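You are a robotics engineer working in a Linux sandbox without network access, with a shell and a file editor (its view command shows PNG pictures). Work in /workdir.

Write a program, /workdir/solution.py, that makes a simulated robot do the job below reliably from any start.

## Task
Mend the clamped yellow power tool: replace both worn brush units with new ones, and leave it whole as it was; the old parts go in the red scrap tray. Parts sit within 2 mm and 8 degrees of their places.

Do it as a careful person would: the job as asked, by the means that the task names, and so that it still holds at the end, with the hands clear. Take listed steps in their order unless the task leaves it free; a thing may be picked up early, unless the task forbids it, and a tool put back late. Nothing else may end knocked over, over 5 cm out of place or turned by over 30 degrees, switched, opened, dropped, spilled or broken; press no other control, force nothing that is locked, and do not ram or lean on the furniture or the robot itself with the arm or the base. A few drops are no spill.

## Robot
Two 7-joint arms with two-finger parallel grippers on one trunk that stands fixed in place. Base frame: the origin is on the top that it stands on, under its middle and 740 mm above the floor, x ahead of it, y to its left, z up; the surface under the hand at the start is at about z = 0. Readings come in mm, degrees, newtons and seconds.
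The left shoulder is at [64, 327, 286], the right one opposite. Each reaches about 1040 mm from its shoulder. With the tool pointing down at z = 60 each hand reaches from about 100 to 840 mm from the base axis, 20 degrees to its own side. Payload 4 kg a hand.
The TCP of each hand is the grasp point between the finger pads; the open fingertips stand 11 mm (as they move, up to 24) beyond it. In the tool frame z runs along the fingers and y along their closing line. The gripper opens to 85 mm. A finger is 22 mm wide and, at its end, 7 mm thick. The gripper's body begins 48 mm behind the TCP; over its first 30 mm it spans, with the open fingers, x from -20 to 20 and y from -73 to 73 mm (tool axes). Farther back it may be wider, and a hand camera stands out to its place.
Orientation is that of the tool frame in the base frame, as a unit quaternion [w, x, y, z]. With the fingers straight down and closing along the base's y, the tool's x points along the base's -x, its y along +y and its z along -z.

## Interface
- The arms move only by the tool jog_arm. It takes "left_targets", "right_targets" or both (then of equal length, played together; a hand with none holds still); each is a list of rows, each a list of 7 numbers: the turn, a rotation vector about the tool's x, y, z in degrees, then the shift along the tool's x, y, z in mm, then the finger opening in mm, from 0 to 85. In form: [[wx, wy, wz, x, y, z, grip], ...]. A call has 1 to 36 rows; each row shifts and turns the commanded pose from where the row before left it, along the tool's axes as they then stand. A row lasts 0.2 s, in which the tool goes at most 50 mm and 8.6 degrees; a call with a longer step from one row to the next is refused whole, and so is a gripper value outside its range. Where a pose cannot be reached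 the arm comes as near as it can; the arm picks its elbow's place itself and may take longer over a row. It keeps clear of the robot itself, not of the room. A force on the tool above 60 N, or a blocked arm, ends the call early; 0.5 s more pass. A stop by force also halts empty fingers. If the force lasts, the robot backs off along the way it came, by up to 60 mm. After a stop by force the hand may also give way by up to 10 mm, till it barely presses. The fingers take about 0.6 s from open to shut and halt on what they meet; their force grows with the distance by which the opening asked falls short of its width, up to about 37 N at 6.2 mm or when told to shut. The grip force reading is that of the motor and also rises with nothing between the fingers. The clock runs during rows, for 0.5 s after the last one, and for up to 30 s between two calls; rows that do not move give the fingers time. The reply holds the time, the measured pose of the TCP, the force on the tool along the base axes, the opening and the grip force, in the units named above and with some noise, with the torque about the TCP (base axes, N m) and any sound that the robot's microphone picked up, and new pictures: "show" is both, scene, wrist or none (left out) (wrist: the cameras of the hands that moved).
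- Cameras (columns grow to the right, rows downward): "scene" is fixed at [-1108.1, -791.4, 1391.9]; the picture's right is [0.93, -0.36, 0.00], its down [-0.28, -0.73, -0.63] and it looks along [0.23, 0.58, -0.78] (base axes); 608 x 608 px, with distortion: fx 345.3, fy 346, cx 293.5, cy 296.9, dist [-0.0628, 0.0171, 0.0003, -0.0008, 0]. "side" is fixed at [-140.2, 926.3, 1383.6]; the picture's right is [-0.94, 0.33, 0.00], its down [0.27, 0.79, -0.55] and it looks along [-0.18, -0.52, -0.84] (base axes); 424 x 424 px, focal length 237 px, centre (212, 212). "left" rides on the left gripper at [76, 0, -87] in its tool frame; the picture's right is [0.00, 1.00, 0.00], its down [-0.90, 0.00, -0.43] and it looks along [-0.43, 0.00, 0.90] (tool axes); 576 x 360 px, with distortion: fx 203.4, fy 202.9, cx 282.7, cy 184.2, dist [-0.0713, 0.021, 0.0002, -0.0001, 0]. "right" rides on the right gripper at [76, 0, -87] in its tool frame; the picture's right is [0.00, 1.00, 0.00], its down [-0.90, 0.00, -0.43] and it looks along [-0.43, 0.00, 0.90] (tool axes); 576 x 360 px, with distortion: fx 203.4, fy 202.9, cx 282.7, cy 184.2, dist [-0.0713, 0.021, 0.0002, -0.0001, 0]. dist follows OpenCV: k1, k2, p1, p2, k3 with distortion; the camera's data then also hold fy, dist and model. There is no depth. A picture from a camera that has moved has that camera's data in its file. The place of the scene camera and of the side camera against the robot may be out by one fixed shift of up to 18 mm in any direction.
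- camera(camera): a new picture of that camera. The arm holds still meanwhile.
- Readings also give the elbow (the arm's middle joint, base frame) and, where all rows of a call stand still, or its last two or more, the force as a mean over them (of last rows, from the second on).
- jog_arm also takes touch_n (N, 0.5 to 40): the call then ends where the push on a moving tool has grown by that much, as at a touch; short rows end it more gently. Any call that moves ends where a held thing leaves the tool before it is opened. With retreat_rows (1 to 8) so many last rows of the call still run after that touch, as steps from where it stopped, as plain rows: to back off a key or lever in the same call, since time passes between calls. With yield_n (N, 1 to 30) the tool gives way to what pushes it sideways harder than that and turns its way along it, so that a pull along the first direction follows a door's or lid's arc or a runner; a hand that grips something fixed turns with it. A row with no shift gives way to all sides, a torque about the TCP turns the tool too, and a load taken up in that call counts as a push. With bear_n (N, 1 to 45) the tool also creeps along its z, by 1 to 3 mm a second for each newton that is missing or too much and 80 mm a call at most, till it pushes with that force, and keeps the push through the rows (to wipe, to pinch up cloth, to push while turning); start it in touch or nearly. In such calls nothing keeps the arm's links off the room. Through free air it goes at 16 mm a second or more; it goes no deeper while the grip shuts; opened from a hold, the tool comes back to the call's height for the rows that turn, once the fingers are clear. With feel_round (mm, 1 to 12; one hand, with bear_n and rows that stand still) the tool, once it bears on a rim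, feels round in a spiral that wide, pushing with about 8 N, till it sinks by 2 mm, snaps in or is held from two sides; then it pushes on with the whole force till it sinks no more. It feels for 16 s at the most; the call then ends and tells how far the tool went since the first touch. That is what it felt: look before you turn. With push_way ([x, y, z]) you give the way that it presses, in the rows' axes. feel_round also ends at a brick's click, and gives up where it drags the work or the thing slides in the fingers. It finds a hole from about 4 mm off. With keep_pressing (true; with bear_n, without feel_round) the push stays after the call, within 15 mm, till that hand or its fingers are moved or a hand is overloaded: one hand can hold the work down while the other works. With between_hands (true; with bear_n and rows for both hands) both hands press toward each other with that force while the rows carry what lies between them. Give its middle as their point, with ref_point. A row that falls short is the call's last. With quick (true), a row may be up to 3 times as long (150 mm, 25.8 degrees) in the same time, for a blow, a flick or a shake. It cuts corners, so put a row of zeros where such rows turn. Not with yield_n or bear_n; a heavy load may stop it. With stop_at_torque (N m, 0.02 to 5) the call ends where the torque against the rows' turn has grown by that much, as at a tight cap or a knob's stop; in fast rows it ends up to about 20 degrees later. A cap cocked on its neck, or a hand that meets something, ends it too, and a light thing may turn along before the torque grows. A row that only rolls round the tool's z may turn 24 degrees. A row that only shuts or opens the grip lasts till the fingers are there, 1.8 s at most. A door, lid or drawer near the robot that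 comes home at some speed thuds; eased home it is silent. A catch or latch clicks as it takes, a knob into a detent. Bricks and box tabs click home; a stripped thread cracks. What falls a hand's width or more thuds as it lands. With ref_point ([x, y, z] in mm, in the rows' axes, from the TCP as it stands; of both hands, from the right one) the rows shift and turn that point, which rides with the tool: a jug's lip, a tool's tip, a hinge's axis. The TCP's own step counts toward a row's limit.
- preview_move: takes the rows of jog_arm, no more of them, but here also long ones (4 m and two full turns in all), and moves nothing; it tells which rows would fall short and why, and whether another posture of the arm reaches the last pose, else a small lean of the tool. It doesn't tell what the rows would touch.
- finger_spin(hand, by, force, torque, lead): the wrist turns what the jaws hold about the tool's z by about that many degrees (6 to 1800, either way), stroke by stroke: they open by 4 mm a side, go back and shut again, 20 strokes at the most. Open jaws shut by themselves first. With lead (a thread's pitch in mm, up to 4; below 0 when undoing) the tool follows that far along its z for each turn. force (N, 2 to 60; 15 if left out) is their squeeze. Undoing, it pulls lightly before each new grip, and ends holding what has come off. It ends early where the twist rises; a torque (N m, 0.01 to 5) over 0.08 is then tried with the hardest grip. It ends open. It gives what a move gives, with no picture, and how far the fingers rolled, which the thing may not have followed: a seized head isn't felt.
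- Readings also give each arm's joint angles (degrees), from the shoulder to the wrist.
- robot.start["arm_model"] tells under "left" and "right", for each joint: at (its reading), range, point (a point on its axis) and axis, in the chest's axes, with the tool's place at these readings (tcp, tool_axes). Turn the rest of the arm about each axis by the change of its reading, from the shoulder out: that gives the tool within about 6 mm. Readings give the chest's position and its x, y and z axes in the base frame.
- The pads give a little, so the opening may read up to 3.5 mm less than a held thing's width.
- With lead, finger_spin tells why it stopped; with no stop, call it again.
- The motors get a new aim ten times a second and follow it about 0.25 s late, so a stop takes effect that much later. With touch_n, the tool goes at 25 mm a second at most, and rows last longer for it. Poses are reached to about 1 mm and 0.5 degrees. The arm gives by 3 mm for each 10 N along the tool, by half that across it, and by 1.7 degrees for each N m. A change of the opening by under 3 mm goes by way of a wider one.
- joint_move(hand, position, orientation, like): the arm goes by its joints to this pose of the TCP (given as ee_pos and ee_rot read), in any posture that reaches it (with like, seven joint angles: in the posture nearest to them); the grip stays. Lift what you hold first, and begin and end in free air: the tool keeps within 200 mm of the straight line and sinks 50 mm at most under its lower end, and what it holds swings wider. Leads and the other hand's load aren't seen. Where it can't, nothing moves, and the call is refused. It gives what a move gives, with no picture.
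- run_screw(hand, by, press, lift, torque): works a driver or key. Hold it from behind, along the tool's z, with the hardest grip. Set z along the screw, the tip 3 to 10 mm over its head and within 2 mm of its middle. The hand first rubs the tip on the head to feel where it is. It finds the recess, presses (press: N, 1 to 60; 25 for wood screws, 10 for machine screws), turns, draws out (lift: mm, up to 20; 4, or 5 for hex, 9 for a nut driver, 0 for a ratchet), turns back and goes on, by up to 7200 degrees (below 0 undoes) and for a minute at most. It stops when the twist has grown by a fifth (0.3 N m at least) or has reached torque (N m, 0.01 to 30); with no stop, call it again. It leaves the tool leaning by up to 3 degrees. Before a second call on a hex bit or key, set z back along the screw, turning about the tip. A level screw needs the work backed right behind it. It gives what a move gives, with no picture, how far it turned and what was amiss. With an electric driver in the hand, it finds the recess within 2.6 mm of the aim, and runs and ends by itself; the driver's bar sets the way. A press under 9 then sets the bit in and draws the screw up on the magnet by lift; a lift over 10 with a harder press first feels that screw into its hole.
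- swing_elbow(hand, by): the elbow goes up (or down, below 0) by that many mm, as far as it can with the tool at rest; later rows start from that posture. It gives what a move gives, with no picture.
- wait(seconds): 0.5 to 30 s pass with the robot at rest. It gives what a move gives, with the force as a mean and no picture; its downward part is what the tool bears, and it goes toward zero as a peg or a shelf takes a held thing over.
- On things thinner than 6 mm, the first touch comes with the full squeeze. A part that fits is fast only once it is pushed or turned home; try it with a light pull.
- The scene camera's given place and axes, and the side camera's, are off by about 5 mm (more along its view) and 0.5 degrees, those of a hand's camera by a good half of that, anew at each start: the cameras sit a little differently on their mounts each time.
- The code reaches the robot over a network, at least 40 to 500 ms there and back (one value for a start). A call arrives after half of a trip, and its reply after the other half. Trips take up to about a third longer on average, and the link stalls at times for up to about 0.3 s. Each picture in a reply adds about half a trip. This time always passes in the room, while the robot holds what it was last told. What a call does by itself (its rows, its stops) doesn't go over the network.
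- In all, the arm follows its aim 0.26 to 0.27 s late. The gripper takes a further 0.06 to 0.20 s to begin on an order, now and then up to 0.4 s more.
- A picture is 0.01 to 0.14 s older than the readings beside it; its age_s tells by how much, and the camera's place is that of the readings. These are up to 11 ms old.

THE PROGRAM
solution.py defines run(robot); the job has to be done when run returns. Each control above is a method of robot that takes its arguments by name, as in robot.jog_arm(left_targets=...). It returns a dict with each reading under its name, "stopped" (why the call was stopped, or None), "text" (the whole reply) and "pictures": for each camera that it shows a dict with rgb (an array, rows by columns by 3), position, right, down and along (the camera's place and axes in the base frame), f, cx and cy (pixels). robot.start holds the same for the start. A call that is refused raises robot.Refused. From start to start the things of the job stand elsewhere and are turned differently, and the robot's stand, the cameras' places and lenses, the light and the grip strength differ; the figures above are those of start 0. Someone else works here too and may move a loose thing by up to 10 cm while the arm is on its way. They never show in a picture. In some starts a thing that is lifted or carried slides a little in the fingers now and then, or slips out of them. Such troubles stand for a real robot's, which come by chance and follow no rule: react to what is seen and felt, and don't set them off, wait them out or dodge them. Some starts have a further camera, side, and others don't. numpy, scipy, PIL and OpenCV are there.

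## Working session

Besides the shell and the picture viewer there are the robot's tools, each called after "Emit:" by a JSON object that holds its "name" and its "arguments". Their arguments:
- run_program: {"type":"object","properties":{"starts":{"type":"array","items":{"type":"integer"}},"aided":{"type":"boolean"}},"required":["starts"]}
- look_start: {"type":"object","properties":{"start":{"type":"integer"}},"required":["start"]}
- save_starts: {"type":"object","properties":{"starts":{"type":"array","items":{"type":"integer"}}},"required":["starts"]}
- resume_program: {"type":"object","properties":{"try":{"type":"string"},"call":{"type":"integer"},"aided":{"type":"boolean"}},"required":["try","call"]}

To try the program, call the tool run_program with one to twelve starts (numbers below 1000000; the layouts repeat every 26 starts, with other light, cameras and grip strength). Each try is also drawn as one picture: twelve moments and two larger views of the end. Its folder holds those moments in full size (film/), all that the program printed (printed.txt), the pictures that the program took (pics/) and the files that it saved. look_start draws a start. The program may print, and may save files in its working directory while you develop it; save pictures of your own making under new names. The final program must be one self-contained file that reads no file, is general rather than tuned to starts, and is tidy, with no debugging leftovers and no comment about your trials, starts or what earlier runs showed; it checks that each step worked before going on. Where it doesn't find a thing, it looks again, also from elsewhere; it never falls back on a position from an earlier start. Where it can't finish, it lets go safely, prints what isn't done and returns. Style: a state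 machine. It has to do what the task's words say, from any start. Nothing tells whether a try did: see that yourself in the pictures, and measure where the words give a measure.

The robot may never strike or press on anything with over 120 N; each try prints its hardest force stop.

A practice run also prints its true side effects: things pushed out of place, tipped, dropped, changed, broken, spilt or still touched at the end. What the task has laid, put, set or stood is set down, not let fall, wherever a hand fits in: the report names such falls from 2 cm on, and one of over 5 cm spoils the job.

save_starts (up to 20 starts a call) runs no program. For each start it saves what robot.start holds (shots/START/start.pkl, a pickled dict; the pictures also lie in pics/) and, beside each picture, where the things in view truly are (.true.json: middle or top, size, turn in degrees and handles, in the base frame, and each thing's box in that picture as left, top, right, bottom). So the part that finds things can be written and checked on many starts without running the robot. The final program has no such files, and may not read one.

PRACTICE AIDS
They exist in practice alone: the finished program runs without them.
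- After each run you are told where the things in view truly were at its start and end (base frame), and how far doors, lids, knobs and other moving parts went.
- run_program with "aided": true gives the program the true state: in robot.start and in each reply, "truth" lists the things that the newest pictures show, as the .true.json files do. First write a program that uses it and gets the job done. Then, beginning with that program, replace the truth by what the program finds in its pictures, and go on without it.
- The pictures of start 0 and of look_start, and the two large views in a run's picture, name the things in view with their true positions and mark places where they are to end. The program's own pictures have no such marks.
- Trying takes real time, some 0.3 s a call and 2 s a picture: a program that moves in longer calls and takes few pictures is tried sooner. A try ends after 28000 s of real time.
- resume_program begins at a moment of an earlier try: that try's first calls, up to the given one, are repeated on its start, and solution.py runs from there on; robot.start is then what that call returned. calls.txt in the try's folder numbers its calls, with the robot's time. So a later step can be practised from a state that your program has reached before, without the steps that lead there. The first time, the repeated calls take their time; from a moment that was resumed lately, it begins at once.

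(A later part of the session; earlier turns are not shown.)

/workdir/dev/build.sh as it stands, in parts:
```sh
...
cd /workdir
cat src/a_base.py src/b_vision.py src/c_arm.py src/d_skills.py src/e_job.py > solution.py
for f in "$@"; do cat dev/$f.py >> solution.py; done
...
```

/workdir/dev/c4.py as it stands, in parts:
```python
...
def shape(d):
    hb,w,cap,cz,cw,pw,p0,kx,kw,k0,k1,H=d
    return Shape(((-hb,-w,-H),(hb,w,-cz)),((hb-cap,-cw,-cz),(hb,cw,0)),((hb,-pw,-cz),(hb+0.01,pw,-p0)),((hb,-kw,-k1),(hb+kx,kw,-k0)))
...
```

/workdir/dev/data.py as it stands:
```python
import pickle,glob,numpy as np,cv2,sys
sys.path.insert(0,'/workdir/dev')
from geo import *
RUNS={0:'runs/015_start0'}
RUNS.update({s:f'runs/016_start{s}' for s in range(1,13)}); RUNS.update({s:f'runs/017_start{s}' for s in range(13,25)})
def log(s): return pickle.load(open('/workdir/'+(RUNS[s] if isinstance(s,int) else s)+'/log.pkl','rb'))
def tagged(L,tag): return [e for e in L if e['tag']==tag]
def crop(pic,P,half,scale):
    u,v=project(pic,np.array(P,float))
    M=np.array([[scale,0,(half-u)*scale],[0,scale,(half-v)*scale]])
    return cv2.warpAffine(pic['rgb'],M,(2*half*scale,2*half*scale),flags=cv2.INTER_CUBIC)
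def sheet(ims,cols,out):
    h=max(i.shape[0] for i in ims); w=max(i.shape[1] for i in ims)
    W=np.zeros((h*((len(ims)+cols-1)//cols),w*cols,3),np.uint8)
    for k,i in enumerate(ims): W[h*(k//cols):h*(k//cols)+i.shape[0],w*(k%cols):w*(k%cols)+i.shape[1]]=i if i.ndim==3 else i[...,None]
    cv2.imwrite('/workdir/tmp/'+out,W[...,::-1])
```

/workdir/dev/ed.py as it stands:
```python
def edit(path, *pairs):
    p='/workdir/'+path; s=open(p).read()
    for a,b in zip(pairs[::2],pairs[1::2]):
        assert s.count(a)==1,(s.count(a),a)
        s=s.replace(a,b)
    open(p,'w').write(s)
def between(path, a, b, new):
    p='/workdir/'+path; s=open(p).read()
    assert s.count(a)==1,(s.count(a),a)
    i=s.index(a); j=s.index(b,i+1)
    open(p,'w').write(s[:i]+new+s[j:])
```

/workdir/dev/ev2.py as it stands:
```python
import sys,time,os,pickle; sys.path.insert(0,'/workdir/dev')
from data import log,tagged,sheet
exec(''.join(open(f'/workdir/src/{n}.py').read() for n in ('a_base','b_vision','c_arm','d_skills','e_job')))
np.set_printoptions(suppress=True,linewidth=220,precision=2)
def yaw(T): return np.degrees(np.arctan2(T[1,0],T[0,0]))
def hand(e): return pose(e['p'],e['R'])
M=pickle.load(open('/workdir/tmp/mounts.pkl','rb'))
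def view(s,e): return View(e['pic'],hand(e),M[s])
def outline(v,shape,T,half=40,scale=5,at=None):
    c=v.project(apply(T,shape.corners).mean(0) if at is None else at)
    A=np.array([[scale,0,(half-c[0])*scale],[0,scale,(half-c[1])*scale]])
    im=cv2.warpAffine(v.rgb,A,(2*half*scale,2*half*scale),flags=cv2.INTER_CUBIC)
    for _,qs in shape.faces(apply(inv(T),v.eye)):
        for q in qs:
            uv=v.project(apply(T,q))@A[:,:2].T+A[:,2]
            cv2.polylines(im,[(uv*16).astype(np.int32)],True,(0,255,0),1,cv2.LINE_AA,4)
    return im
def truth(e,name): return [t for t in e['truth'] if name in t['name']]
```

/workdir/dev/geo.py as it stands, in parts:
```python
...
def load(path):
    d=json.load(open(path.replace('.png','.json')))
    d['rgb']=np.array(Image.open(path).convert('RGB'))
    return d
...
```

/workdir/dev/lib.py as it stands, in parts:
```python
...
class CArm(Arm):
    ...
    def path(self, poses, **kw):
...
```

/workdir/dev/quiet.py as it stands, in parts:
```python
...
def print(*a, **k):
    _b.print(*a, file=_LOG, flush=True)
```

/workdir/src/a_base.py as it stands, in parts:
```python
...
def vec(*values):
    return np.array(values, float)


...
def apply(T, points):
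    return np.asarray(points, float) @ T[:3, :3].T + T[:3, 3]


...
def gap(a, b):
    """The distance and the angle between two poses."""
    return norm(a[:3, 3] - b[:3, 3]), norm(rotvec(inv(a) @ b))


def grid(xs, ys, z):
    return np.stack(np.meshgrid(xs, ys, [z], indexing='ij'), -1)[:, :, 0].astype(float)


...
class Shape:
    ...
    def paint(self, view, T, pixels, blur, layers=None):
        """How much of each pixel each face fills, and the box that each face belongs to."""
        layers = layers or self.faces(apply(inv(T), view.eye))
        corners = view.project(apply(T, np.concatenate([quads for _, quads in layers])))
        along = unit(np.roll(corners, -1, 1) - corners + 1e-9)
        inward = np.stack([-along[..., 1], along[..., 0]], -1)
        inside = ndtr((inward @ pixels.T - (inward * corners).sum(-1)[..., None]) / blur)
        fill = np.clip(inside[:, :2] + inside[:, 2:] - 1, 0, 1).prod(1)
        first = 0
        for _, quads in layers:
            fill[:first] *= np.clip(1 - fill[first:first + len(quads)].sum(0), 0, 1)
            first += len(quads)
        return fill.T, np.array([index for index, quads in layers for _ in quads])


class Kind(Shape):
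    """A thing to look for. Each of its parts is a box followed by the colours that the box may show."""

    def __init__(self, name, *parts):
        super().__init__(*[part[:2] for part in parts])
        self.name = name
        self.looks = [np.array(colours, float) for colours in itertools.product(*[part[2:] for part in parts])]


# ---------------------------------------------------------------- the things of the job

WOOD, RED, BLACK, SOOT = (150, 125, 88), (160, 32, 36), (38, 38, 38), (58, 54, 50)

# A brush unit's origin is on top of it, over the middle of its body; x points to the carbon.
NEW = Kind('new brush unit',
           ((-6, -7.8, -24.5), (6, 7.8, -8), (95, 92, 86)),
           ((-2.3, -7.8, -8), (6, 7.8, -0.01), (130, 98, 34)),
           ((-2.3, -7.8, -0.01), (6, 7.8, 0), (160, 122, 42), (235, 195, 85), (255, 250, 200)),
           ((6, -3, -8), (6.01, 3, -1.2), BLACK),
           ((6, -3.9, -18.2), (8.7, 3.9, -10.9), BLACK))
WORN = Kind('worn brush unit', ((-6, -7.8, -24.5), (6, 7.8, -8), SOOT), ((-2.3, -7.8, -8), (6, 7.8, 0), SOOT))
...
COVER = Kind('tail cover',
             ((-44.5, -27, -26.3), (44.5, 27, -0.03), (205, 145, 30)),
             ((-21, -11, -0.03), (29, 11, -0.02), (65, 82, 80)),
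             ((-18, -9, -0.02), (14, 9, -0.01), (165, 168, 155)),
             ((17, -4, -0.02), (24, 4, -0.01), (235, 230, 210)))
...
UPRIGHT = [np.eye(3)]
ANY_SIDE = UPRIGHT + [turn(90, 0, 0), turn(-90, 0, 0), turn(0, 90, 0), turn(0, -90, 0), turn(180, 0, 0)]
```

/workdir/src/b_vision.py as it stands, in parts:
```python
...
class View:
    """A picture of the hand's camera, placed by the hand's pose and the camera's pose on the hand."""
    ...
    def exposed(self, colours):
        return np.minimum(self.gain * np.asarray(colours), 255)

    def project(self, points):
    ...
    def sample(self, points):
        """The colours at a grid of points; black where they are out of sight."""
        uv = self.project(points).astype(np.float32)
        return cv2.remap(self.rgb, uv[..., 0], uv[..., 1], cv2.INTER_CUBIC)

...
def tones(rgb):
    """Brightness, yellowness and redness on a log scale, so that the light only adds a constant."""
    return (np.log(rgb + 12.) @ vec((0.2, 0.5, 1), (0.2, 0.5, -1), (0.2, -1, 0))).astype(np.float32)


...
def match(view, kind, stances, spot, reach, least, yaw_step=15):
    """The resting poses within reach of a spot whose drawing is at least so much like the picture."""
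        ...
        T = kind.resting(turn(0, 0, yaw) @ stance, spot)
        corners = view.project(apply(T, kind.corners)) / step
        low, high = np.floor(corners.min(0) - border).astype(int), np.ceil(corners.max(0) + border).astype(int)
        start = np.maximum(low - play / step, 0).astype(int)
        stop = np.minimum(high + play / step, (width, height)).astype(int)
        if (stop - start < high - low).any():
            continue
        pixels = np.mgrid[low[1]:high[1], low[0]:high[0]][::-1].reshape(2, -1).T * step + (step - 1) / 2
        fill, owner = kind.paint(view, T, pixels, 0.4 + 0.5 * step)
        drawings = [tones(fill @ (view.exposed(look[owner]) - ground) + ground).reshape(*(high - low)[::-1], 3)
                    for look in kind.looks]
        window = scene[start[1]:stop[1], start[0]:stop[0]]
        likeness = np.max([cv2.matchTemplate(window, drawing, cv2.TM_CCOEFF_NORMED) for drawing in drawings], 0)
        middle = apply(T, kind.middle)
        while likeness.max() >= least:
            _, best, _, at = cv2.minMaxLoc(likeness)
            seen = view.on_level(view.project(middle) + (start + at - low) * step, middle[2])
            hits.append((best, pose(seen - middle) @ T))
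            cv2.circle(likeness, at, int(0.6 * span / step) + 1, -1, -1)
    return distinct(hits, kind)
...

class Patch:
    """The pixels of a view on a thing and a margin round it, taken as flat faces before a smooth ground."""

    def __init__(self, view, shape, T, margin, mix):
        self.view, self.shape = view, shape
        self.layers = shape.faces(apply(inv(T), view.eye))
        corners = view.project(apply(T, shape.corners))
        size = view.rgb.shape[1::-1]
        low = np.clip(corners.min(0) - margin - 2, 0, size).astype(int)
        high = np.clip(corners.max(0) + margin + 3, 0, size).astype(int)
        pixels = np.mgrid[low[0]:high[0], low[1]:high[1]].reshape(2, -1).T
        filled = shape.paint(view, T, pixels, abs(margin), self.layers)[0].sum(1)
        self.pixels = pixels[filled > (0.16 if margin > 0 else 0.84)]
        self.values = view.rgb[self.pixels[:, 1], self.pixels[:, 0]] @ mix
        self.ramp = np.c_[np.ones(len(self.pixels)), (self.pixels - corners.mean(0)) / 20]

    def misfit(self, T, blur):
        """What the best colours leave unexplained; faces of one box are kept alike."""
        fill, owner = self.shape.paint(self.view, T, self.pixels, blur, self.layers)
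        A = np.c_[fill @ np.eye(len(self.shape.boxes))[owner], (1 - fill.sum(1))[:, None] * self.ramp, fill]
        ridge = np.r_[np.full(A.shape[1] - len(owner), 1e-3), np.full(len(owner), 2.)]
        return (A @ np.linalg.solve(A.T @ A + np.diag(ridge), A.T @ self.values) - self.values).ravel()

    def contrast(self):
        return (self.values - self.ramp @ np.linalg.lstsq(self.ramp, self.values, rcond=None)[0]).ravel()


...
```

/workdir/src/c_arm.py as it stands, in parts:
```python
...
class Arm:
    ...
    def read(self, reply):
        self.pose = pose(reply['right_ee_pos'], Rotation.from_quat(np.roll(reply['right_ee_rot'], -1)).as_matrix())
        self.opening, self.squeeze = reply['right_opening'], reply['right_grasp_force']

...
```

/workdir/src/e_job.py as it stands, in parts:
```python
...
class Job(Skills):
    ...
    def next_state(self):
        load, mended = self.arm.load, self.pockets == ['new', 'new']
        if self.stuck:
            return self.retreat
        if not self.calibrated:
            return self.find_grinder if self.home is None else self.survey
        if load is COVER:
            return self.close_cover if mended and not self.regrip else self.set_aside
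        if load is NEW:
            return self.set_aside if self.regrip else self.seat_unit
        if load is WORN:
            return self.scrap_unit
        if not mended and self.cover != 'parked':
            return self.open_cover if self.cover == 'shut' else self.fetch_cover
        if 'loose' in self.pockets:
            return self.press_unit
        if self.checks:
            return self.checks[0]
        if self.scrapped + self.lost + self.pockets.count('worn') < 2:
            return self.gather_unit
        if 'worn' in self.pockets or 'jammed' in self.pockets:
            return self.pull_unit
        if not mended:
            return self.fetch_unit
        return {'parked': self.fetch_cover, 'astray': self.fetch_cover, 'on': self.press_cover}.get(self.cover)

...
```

View /workdir/tmp/c.png

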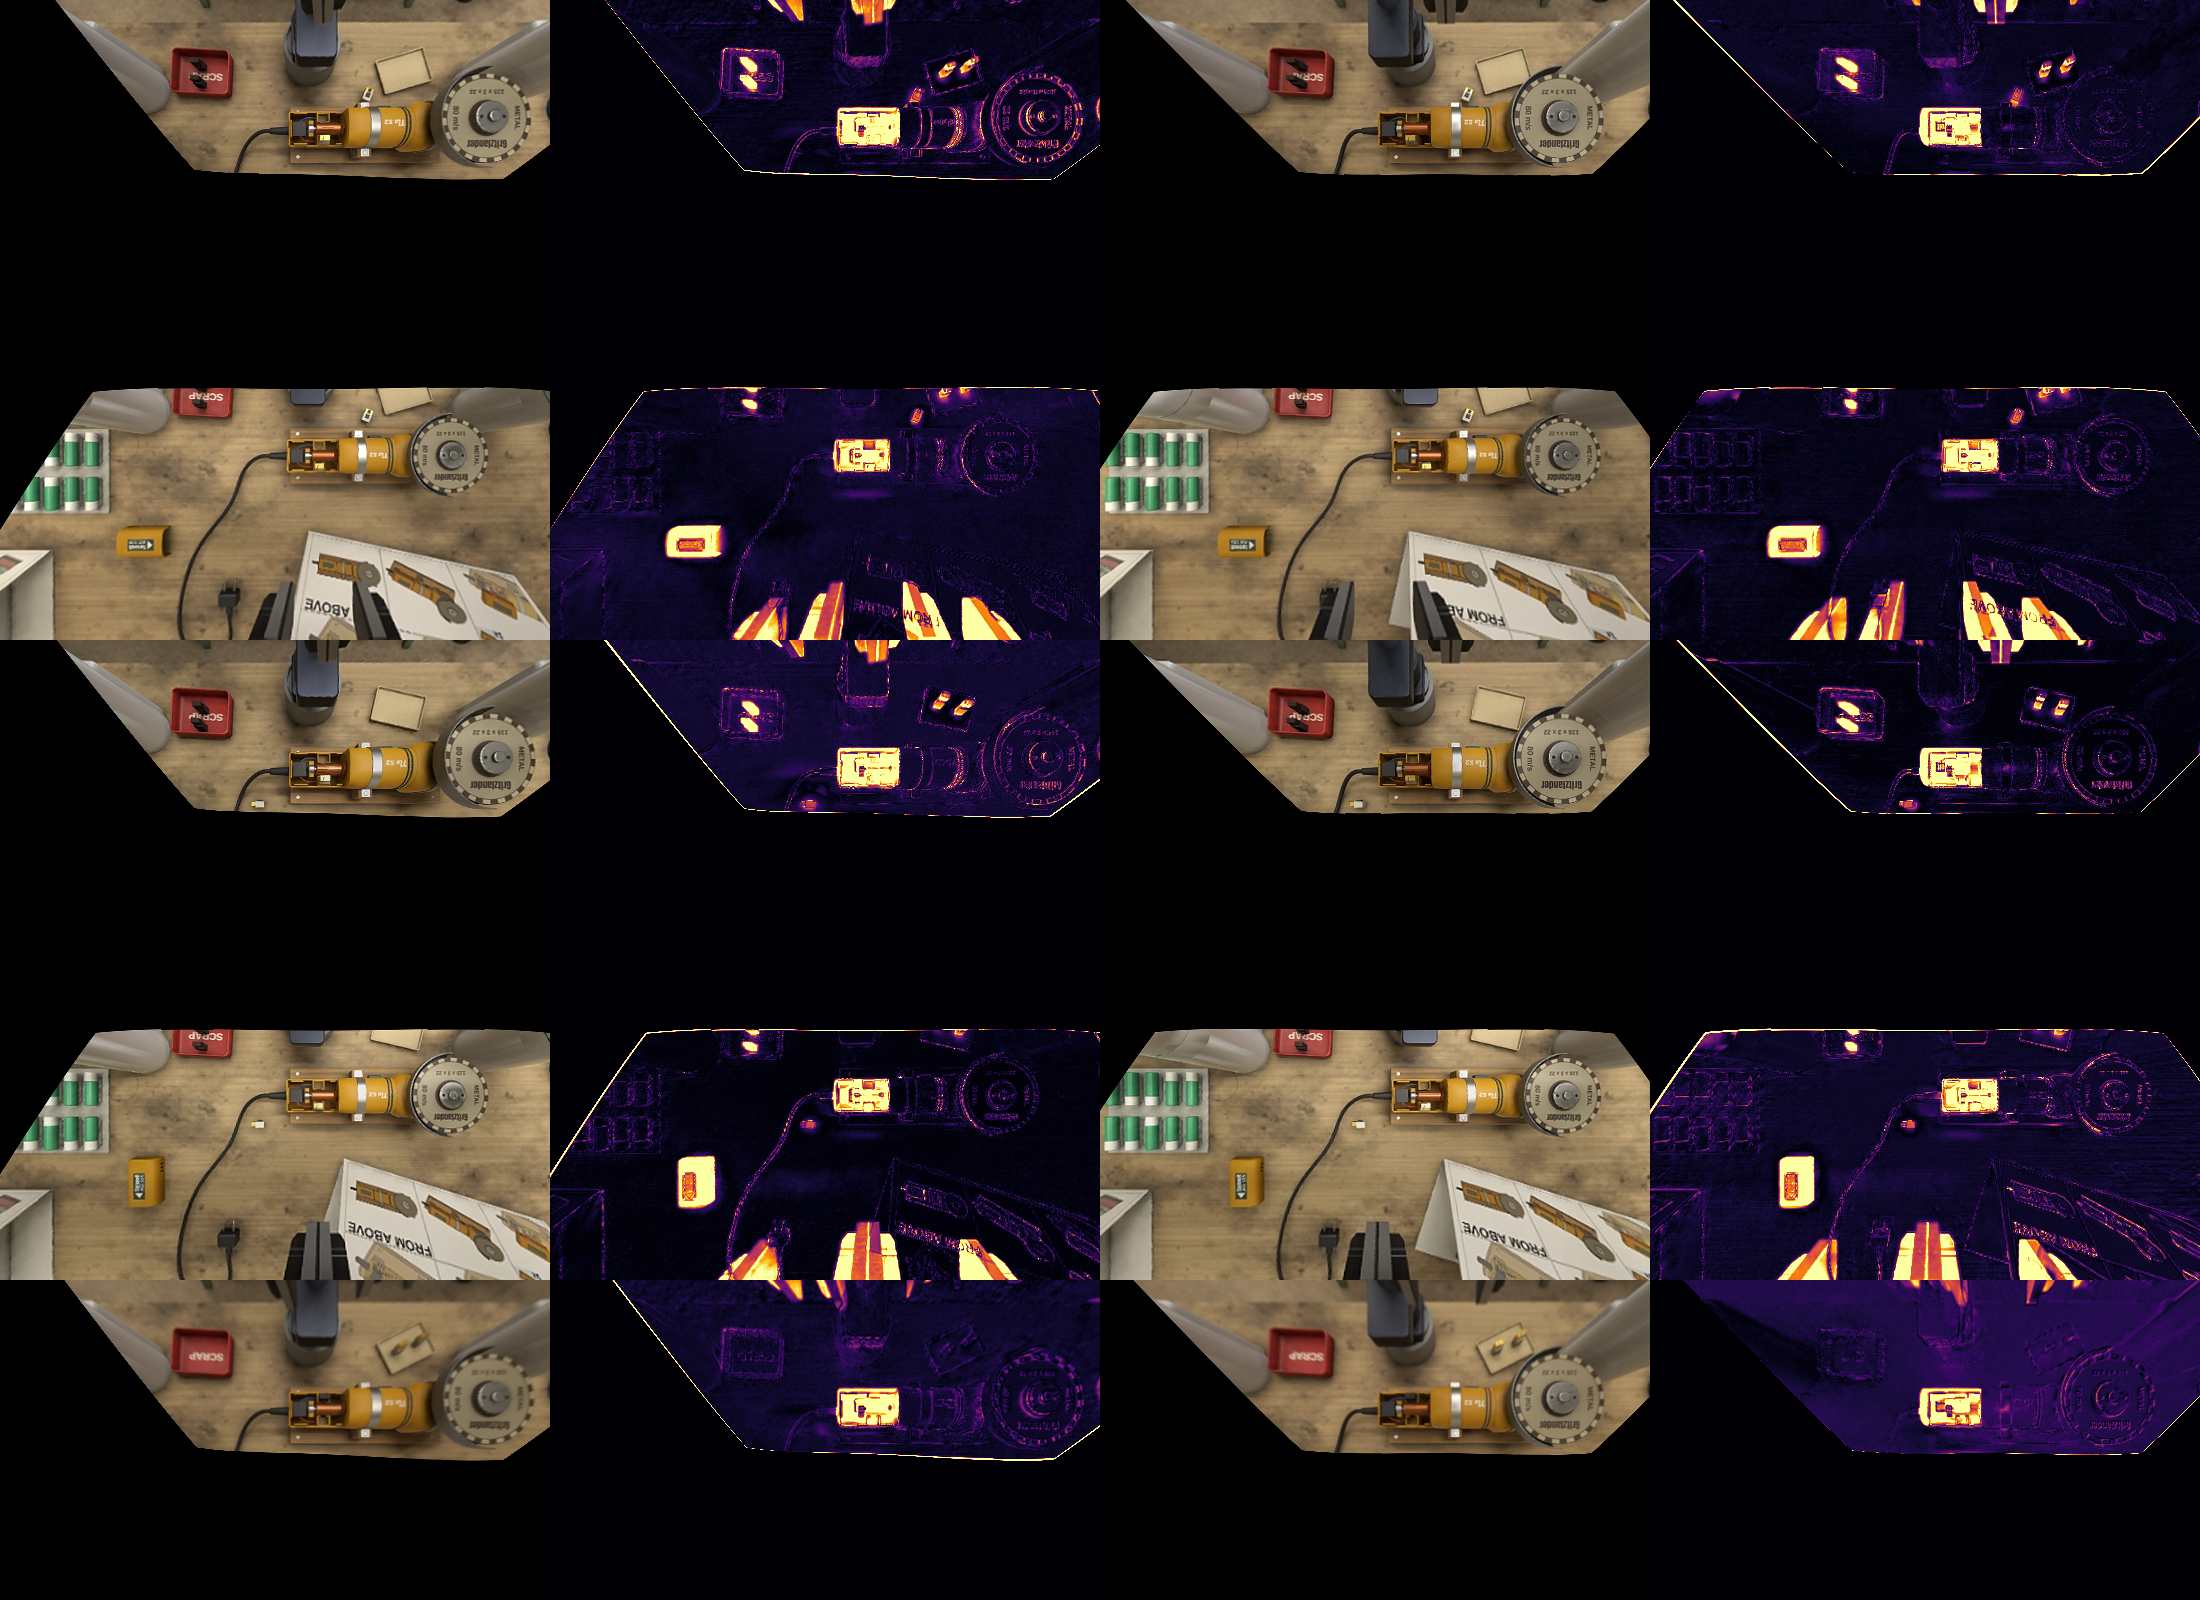

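```bash
cd /workdir; cp -r src tmp/src_v024; cat > /tmp/e3.py <<'EOF'
import sys; sys.path.insert(0,'/workdir/dev')
from ed import *
edit('src/a_base.py',
'''        """How much of each pixel each face fills, and the box that each face belongs to."""
        layers = layers or self.faces(apply(inv(T), view.eye))
        corners = view.project(apply(T, np.concatenate([quads for _, quads in layers])))
''','''        """How much of each pixel each face fills, the box that each face belongs to, and whether it lies level."""
        layers = layers or self.faces(apply(inv(T), view.eye))
        faces = apply(T, np.concatenate([quads for _, quads in layers]))
        corners = view.project(faces)
''',
'''        return fill.T, np.array([index for index, quads in layers for _ in quads])
''','''        return fill.T, [index for index, quads in layers for _ in quads], np.ptp(faces[..., 2], axis=1) < 1
''')
edit('src/b_vision.py',
'''        fill, owner = kind.paint(view, T, pixels, 0.4 + 0.5 * step)
        drawings = [tones(fill @ (view.exposed(look[owner]) - ground) + ground).reshape(*(high - low)[::-1], 3)
                    for look in kind.looks]
''','''        fill, owner, level = kind.paint(view, T, pixels, 0.4 + 0.5 * step)
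        colours = view.exposed(kind.looks[:, owner] * np.where(level, 1, SHADE)[:, None])
        drawings = tones(fill @ (colours - ground) + ground).reshape(-1, *(high - low)[::-1], 3)
''',
"fill, owner = self.shape.paint(","fill, owner, _ = self.shape.paint(")
edit('src/a_base.py',
"""        self.looks = [np.array(colours, float) for colours in itertools.product(*[part[2:] for part in parts])]
""","""        self.looks = np.array(list(itertools.product(*[part[2:] for part in parts])), float)
""",
"""(58, 54, 50)
""","""(58, 54, 50)
SHADE = 0.5                 # how much of the light on a level face an upright one gets
""")
EOF
python3 /tmp/e3.py
cat > /tmp/t5.py <<'EOF'
exec(open('/workdir/dev/ev2.py').read())
import glob
C=[]
for d in sorted(glob.glob('/workdir/runs/02[234]_start*')):
    L=log(d[len('/workdir/'):]); seen={}
    for i,e in enumerate(L):
        if e['tag'] not in ('fetch_unit','gather_unit'): continue
        v=View(e['pic'],hand(e),e['mount'])
        for t in e['truth']:
            if 'brush' in t['name'] and t['centre'][2]<30:
                c=vec(*t['centre']); far=norm(c-v.eye); uv=v.project(c); lying=t['tilt']>30
                if 'worn' in t['name'] and not lying: continue
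                if not(far<240 and 60<uv[0]<516 and 30<uv[1]<215): continue
                key=(tuple(c),int(far/25))
                if key in seen or (not lying and len([k for k in seen if k[0][2]>12])>=2): continue
                seen[key]=1; C.append((d[-11:],i,'new' if 'new' in t['name'] else 'worn',lying,c,t['yaw'],dict(pic=e['pic'],p=e['p'],R=e['R'],mount=e['mount'])))
pickle.dump(C,open('/workdir/tmp/unitcases.pkl','wb')); print(len(C),sum(c[3] for c in C))
EOF
python3 /tmp/t5.py
cat > /tmp/t6.py <<'EOF'
exec(open('/workdir/dev/ev2.py').read())
C=pickle.load(open('/workdir/tmp/unitcases.pkl','rb'))
def mk(body,cap,top,blk): return Kind('n',((-6,-7.8,-24.5),(6,7.8,-8),*body),((-2.3,-7.8,-8),(6,7.8,-0.01),*cap),((-2.3,-7.8,-0.01),(6,7.8,0),*top),((6,-3,-8),(6.01,3,-1.2),blk),((6,-3.9,-18.2),(8.7,3.9,-10.9),blk))
def mw(c): return Kind('w',((-6,-7.8,-24.5),(6,7.8,-8),c),((-2.3,-7.8,-8),(6,7.8,0),c))
TOP=[(160,122,42),(235,195,85),(255,250,200)]
V={'old':(1,mk([(95,92,86)],[(130,98,34)],TOP,(38,38,38)),mw((58,54,50))),
   'a':(0.5,mk([(200,195,183)],[(230,178,62)],TOP,(60,60,60)),mw((70,66,62))),
   'b':(0.55,mk([(190,185,175)],[(200,155,55)],TOP,(55,55,55)),mw((62,59,56))),
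   'c':(0.45,mk([(215,210,198)],[(240,190,70)],TOP,(60,60,60)),mw((75,70,66)))}
for name,(sh,N,W) in V.items():
    SHADE=sh; out={}
    for d,i,k,ly,c,yw,e in C:
        v=View(e['pic'],hand(e),e['mount']); kind=N if k=='new' else W
        h=match(v,kind,ANY_SIDE if ly else UPRIGHT,c*(1,1,0),14,0.2)
        ok=bool(h) and norm(apply(h[0][1],kind.middle)[:2]-c[:2])<7 and (abs(h[0][1][2,2])<.5)==ly
        out.setdefault((k,ly),[]).append(h[0][0]*(1 if ok else -1) if h else 0)
    print(name)
    for k,x in out.items(): print('  ',k,len(x),np.round(np.percentile(x,(0,10,50)),2) if not k[1] else np.round(x,2))
EOF
python3 /tmp/t6.py
```

```text
59 11
old
   ('new', False) 48 [0.71 0.78 0.85]
   ('new', True) 4 [-0.49  0.57  0.62  0.42]
   ('worn', True) 7 [ 0.41  0.43 -0.55  0.79  0.67  0.67  0.79]
a
   ('new', False) 48 [0.67 0.75 0.8 ]
   ('new', True) 4 [0.55 0.81 0.88 0.65]
   ('worn', True) 7 [0.44 0.47 0.61 0.79 0.67 0.65 0.76]
b
   ('new', False) 48 [0.67 0.75 0.81]
   ('new', True) 4 [-0.53  0.81  0.88  0.64]
   ('worn', True) 7 [0.44 0.46 0.61 0.8  0.68 0.66 0.78]
c
   ('new', False) 48 [0.66 0.74 0.8 ]
   ('new', True) 4 [0.59 0.82 0.89 0.66]
   ('worn', True) 7 [ 0.44  0.47  0.62  0.79 -0.66  0.64  0.75]
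```

```bash
cd /workdir; cat > /tmp/e4.py <<'EOF'
import sys; sys.path.insert(0,'/workdir/dev')
from ed import *
between('src/a_base.py','class Kind(Shape):','# ---------------------------------------------------------------- the things','''class Kind(Shape):
    """A thing to look for. Each part is a box, its colour, and the colours that it may show where it faces up."""

    def __init__(self, name, *parts):
        super().__init__(*[part[:2] for part in parts])
        self.name = name
        self.colours = vec(*[part[2] for part in parts])
        self.lit = vec(*itertools.product(*[part[3:] or part[2:] for part in parts]))


''')
edit('src/a_base.py',
"""SHADE = 0.5                 # how much of the light on a level face an upright one gets
""","",
"""           ((-6, -7.8, -24.5), (6, 7.8, -8), (95, 92, 86)),
           ((-2.3, -7.8, -8), (6, 7.8, -0.01), (130, 98, 34)),
           ((-2.3, -7.8, -0.01), (6, 7.8, 0), (160, 122, 42), (235, 195, 85), (255, 250, 200)),
""","""           ((-6, -7.8, -24.5), (6, 7.8, -8), GREY, GREY, (215, 210, 198)),
           ((-2.3, -7.8, -8), (6, 7.8, -0.01), BRASS, (225, 180, 70)),
           ((-2.3, -7.8, -0.01), (6, 7.8, 0), BRASS, (160, 122, 42), (235, 195, 85), (255, 250, 200)),
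""",
"WOOD, RED, BLACK, SOOT = (150, 125, 88), (160, 32, 36), (38, 38, 38), (58, 54, 50)\n",
"WOOD, RED, BRASS = (150, 125, 88), (160, 32, 36), (130, 98, 34)\nGREY, SOOT, BLACK = (95, 92, 86), (58, 54, 50), (38, 38, 38)\n")
edit('src/b_vision.py',"view.exposed(kind.looks[:, owner] * np.where(level, 1, SHADE)[:, None])","view.exposed(np.where(level[:, None], kind.lit[:, owner], kind.colours[owner]))")
edit('src/b_vision.py','''class Patch:''','''def changes(before, now, kind):
    """The spots of about a kind's size in which two views from one place show the bench differently."""
    cell = 2
    spots = grid(np.arange(-120, 520, cell), np.arange(-620, 480, cell), 6)
    unlike = norm(cv2.GaussianBlur(tones(now.sample(spots)) - tones(before.sample(spots)), None, 1.2), axis=-1)
    _, _, stats, middles = cv2.connectedComponentsWithStats(
        cv2.morphologyEx(np.uint8(unlike > 0.18), cv2.MORPH_OPEN, np.ones((3, 3), np.uint8)))
    sizes = stats[:, cv2.CC_STAT_AREA] * cell ** 2 / np.prod(np.sort(np.ptp(kind.corners, axis=0))[1:])
    return [vec(*spots[0, 0, :2] + cell * middle[::-1], 0) for middle in middles[(0.2 < sizes) & (sizes < 4)]]


class Patch:''')
EOF
python3 /tmp/e4.py
cat > /tmp/t6.py <<'EOF'
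exec(open('/workdir/dev/ev2.py').read())
C=pickle.load(open('/workdir/tmp/unitcases.pkl','rb'))
out={}
for d,i,k,ly,c,yw,e in C:
    v=View(e['pic'],hand(e),e['mount']); kind=NEW if k=='new' else WORN
    h=match(v,kind,ANY_SIDE,c*(1,1,0),14,0.2)
    ok=bool(h) and norm(apply(h[0][1],kind.middle)[:2]-c[:2])<7 and (abs(h[0][1][2,2])<.5)==ly
    out.setdefault((k,ly),[]).append(h[0][0]*(1 if ok else -1) if h else 0)
for k,x in out.items(): print('  ',k,len(x),np.round(np.percentile(x,(0,10,50)),2) if not k[1] else np.round(x,2))
for s in (1,12,17,19,25,3):
    L=log(f'runs/024_start{s}'); mount=L[-1]['mount']
    ref=[e for e in L if e['tag'] in('find_grinder','survey')]; used=set()
    for i,e in enumerate(L[len(ref):]):
        for j,r in enumerate(ref):
            if max(gap(hand(e),hand(r)))<3 and j not in used and e['p'][2]>200:
                used.add(j); a,b=View(r['pic'],hand(r),mount),View(e['pic'],hand(e),mount)
                print(s,j,[(t['name'][:4],t['centre']) for t in e['truth'] if t.get('tilt',0)>30 and 'plug' not in t['name']])
                for kind,st in ((NEW,ANY_SIDE),(WORN,ANY_SIDE),(COVER,UPRIGHT)):
                    print('    ',kind.name[:4],*[f"{sp[:2].round()}:{(match(b,kind,st,sp,15,0.2,30) or [(0,)])[0][0]:.2f}" for sp in changes(a,b,kind)])
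EOF
python3 /tmp/t6.py
```

```text
   ('new', False) 48 [0.71 0.78 0.84]
   ('new', True) 4 [0.57 0.82 0.89 0.66]
   ('worn', True) 7 [ 0.41  0.43 -0.55  0.79  0.67  0.67  0.79]
1 7 [('new ', [71.0, 113.0, 7.0])]
     new  [-110. -168.]:0.00 [-103. -129.]:0.00 [ -20. -231.]:0.36 [ 10. 216.]:0.00 [ 0. -6.]:0.45 [ 20. 172.]:0.00 [ 74. 110.]:0.49 [ 98. 475.]:0.42 [144. 240.]:0.40 [ 226. -126.]:0.29 [230.  28.]:0.00 [232.  85.]:0.00 [234. 131.]:0.00 [236. 188.]:0.00 [238. 247.]:0.00 [238. 356.]:0.00
     worn [-110. -168.]:0.20 [-103. -129.]:0.27 [ -20. -231.]:0.21 [ 10. 216.]:0.00 [ 0. -6.]:0.25 [ 20. 172.]:0.00 [ 74. 110.]:0.24 [ 98. 475.]:0.36 [144. 240.]:0.24 [ 226. -126.]:0.34 [230.  28.]:0.38 [232.  85.]:0.00 [234. 131.]:0.00 [236. 188.]:0.00 [238. 247.]:0.00 [238. 356.]:0.00
     tail [-103. -129.]:0.00 [-102.   23.]:0.00 [  27. -222.]:0.00 [130.  15.]:0.00 [ 226. -126.]:0.00
1 8 [('new ', [71.0, 113.0, 7.0])]
     new  [ -59. -512.]:0.00 [-116.  -87.]:0.36 [-117.  226.]:0.00 [ 10. 213.]:0.00 [ 21. 168.]:0.00 [  21. -433.]:0.00 [ 78. 111.]:0.55 [228. -79.]:0.24 [228. -11.]:0.29 [228. 149.]:0.00
     worn [ -59. -512.]:0.00 [-116.  -87.]:0.00 [-117.  226.]:0.00 [ 10. 213.]:0.00 [ 21. 168.]:0.00 [  21. -433.]:0.00 [ 78. 111.]:0.25 [228. -79.]:0.00 [228. -11.]:0.49 [228. 149.]:0.35
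     tail [ -59. -512.]:0.00 [-103.   71.]:0.00 [  27. -225.]:0.00 [131. -20.]:0.35 [195. 364.]:0.00
1 0 [('new ', [71.0, 113.0, 7.0])]
     new  [  20. -217.]:0.34 [ 22. 209.]:0.00 [ 14. 274.]:0.00 [ 14. 364.]:0.00 [ 29. 167.]:0.24 [  49. -221.]:0.43 [ 75. 112.]:0.56
     worn [  20. -217.]:0.00 [ 22. 209.]:0.00 [ 14. 274.]:0.00 [ 14. 364.]:0.00 [ 29. 167.]:0.00 [  49. -221.]:0.56 [ 75. 112.]:0.29
     tail [150.   1.]:0.31 [ 322. -332.]:0.83 [471. -70.]:0.00 [470. 123.]:0.00 [484. 247.]:0.00 [ 489. -194.]:0.00
1 1 [('new ', [71.0, 113.0, 7.0])]
     new  [  16. -434.]:0.00 [  14. -390.]:0.00 [  14. -265.]:0.00 [  39. -218.]:0.43 [  16. -160.]:0.00 [ 14. 143.]:0.00 [ 16. 325.]:0.00 [  18. -469.]:0.00 [ 18. 358.]:0.00 [ 20. 382.]:0.00 [  30. -448.]:0.26 [ 76. 112.]:0.58 [ 438. -160.]:0.41
     worn [  16. -434.]:0.00 [  14. -390.]:0.00 [  14. -265.]:0.00 [  39. -218.]:0.56 [  16. -160.]:0.00 [ 14. 143.]:0.00 [ 16. 325.]:0.00 [  18. -469.]:0.00 [ 18. 358.]:0.00 [ 20. 382.]:0.00 [  30. -448.]:0.00 [ 76. 112.]:0.33 [ 438. -160.]:0.56
     tail [  39. -218.]:0.00 [ 22. 203.]:0.00 [149.  19.]:0.24 [ 322. -330.]:0.85 [ 473. -148.]:0.00 [470.  43.]:0.00 [ 485. -271.]:0.00 [484. 166.]:0.00
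12 7 [('new ', [206.0, -103.0, 8.0])]
     new  [-115. -165.]:0.00 [-106. -125.]:0.00 [  1. 161.]:0.00 [ 15. 205.]:0.00 [201. 419.]:0.00 [ 206. -101.]:0.75 [ 220. -198.]:0.00 [222. -88.]:0.71 [ 222. -163.]:0.24 [232. 226.]:0.23 [234. 290.]:0.00
     worn [-115. -165.]:0.00 [-106. -125.]:0.21 [  1. 161.]:0.00 [ 15. 205.]:0.00 [201. 419.]:0.00 [ 206. -101.]:0.00 [ 220. -198.]:0.33 [222. -88.]:0.00 [ 222. -163.]:0.00 [232. 226.]:0.00 [234. 290.]:0.00
     tail [  16. -400.]:0.00 [-103.   31.]:0.00 [  32. -220.]:0.00 [131.  16.]:0.00 [201. 419.]:0.00
12 8 [('new ', [206.0, -103.0, 8.0])]
     new  [-117.  -82.]:0.39 [-116.  241.]:0.24 [-115.  259.]:0.36 [  5. 156.]:0.21 [ 16. 200.]:0.20 [122. 464.]:0.00 [ 207. -100.]:0.78 [226. -68.]:0.42
     worn [-117.  -82.]:0.25 [-116.  241.]:0.32 [-115.  259.]:0.44 [  5. 156.]:0.00 [ 16. 200.]:0.00 [122. 464.]:0.00 [ 207. -100.]:0.30 [226. -68.]:0.00
     tail [  49. -397.]:0.00 [-103.   82.]:0.00 [  32. -223.]:0.21 [132. -19.]:0.36
12 0 [('new ', [206.0, -103.0, 8.0])]
     new  [  18. -256.]:0.00 [  18. -169.]:0.00 [ 20. -63.]:0.00 [20. -8.]:0.00 [20. 54.]:0.00 [ 23. 194.]:0.00 [  26. -214.]:0.28 [  53. -220.]:0.48 [ 209. -101.]:0.82
     worn [  18. -256.]:0.00 [  18. -169.]:0.00 [ 20. -63.]:0.00 [20. -8.]:0.00 [20. 54.]:0.00 [ 23. 194.]:0.00 [  26. -214.]:0.00 [  53. -220.]:0.59 [ 209. -101.]:0.00
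     tail [ 136. -492.]:0.00 [149.   0.]:0.34 [ 323. -328.]:0.91 [470.  15.]:0.00 [486. 241.]:0.00 [ 489. -212.]:0.00
12 1 [('new ', [206.0, -103.0, 8.0])]
     new  [  20. -117.]:0.00 [20. -3.]:0.00 [18. 97.]:0.00 [ 25. 197.]:0.00 [  26. -214.]:0.33 [  53. -218.]:0.50 [ 206. -113.]:0.77 [208. -99.]:0.78
     worn [  20. -117.]:0.00 [20. -3.]:0.00 [18. 97.]:0.00 [ 25. 197.]:0.00 [  26. -214.]:0.00 [  53. -218.]:0.61 [ 206. -113.]:0.00 [208. -99.]:0.00
     tail [  58. -466.]:0.00 [  20. -117.]:0.00 [148.  17.]:0.22 [ 322. -328.]:0.92 [470. -67.]:0.00 [ 486. -292.]:0.00 [485. 159.]:0.00
19 7 []
     new  [ -57. -446.]:0.00 [-104.  -72.]:0.34 [-101.  -38.]:0.38 [-106.   98.]:0.28 [224. -81.]:0.41 [225.   1.]:0.25 [228.  53.]:0.00
     worn [ -57. -446.]:0.00 [-104.  -72.]:0.53 [-101.  -38.]:0.21 [-106.   98.]:0.39 [224. -81.]:0.00 [225.   1.]:0.42 [228.  53.]:0.49
     tail [ -57. -446.]:0.00 [-106. -142.]:0.00 [131.  14.]:0.00 [227. 293.]:0.00
19 8 []
     new  [-114.  -95.]:0.31 [-102.  139.]:0.34 [-110.  175.]:0.36 [-113.  235.]:0.00 [137.  89.]:0.53 [162. 428.]:0.00 [228. 202.]:0.00 [228. 310.]:0.22
     worn [-114.  -95.]:0.00 [-102.  139.]:0.45 [-110.  175.]:0.52 [-113.  235.]:0.00 [137.  89.]:0.26 [162. 428.]:0.00 [228. 202.]:0.36 [228. 310.]:0.00
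     tail [-100.   -7.]:0.00 [131. -21.]:0.35
25 0 [('tail', [252.0, -55.0, 12.0])]
     new  [ 20. 165.]:0.00 [  24. -377.]:0.00 [  22. -341.]:0.00 [ 23. 104.]:0.00 [  26. -405.]:0.00 [ 442. -515.]:0.52 [ 451. -553.]:0.00 [ 512. -276.]:0.36
     worn [ 20. 165.]:0.00 [  24. -377.]:0.00 [  22. -341.]:0.00 [ 23. 104.]:0.00 [  26. -405.]:0.00 [ 442. -515.]:0.00 [ 451. -553.]:0.00 [ 512. -276.]:0.48
     tail [  36. -220.]:0.00 [ 20. 348.]:0.00 [148.   1.]:0.36 [256. -58.]:0.65 [ 451. -553.]:0.00
25 1 [('tail', [252.0, -55.0, 12.0])]
     new  [  20. -124.]:0.00 [ 20. -35.]:0.00 [  44. -215.]:0.49
     worn [  20. -124.]:0.00 [ 20. -35.]:0.00 [  44. -215.]:0.61
     tail [ 35. 268.]:0.00 [  44. -215.]:0.00 [149.  20.]:0.00 [256. -58.]:0.62
25 7 [('tail', [252.0, -55.0, 12.0])]
     new  [ -7. 151.]:0.00 [ 10. 110.]:0.22 [220. -77.]:0.23 [ 218. -184.]:0.20 [ 220. -158.]:0.23 [224.  30.]:0.00 [226.  85.]:0.00
     worn [ -7. 151.]:0.22 [ 10. 110.]:0.00 [220. -77.]:0.00 [ 218. -184.]:0.29 [ 220. -158.]:0.00 [224.  30.]:0.29 [226.  85.]:0.00
     tail [  31. -219.]:0.00 [131.  15.]:0.00 [219. 313.]:0.00 [220. -77.]:0.00
25 8 [('tail', [252.0, -55.0, 12.0])]
     new  [-114.  244.]:0.32 [-113.  -84.]:0.36 [ -7. 149.]:0.00 [ -22. -240.]:0.37 [ 11. 107.]:0.00 [142.  60.]:0.27 [ 176. -261.]:0.00 [ 221. -179.]:0.21
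     worn [-114.  244.]:0.41 [-113.  -84.]:0.22 [ -7. 149.]:0.21 [ -22. -240.]:0.00 [ 11. 107.]:0.00 [142.  60.]:0.00 [ 176. -261.]:0.00 [ 221. -179.]:0.26
     tail [   8. -430.]:0.00 [  31. -223.]:0.24 [203. 183.]:0.00 [133. -20.]:0.35
```

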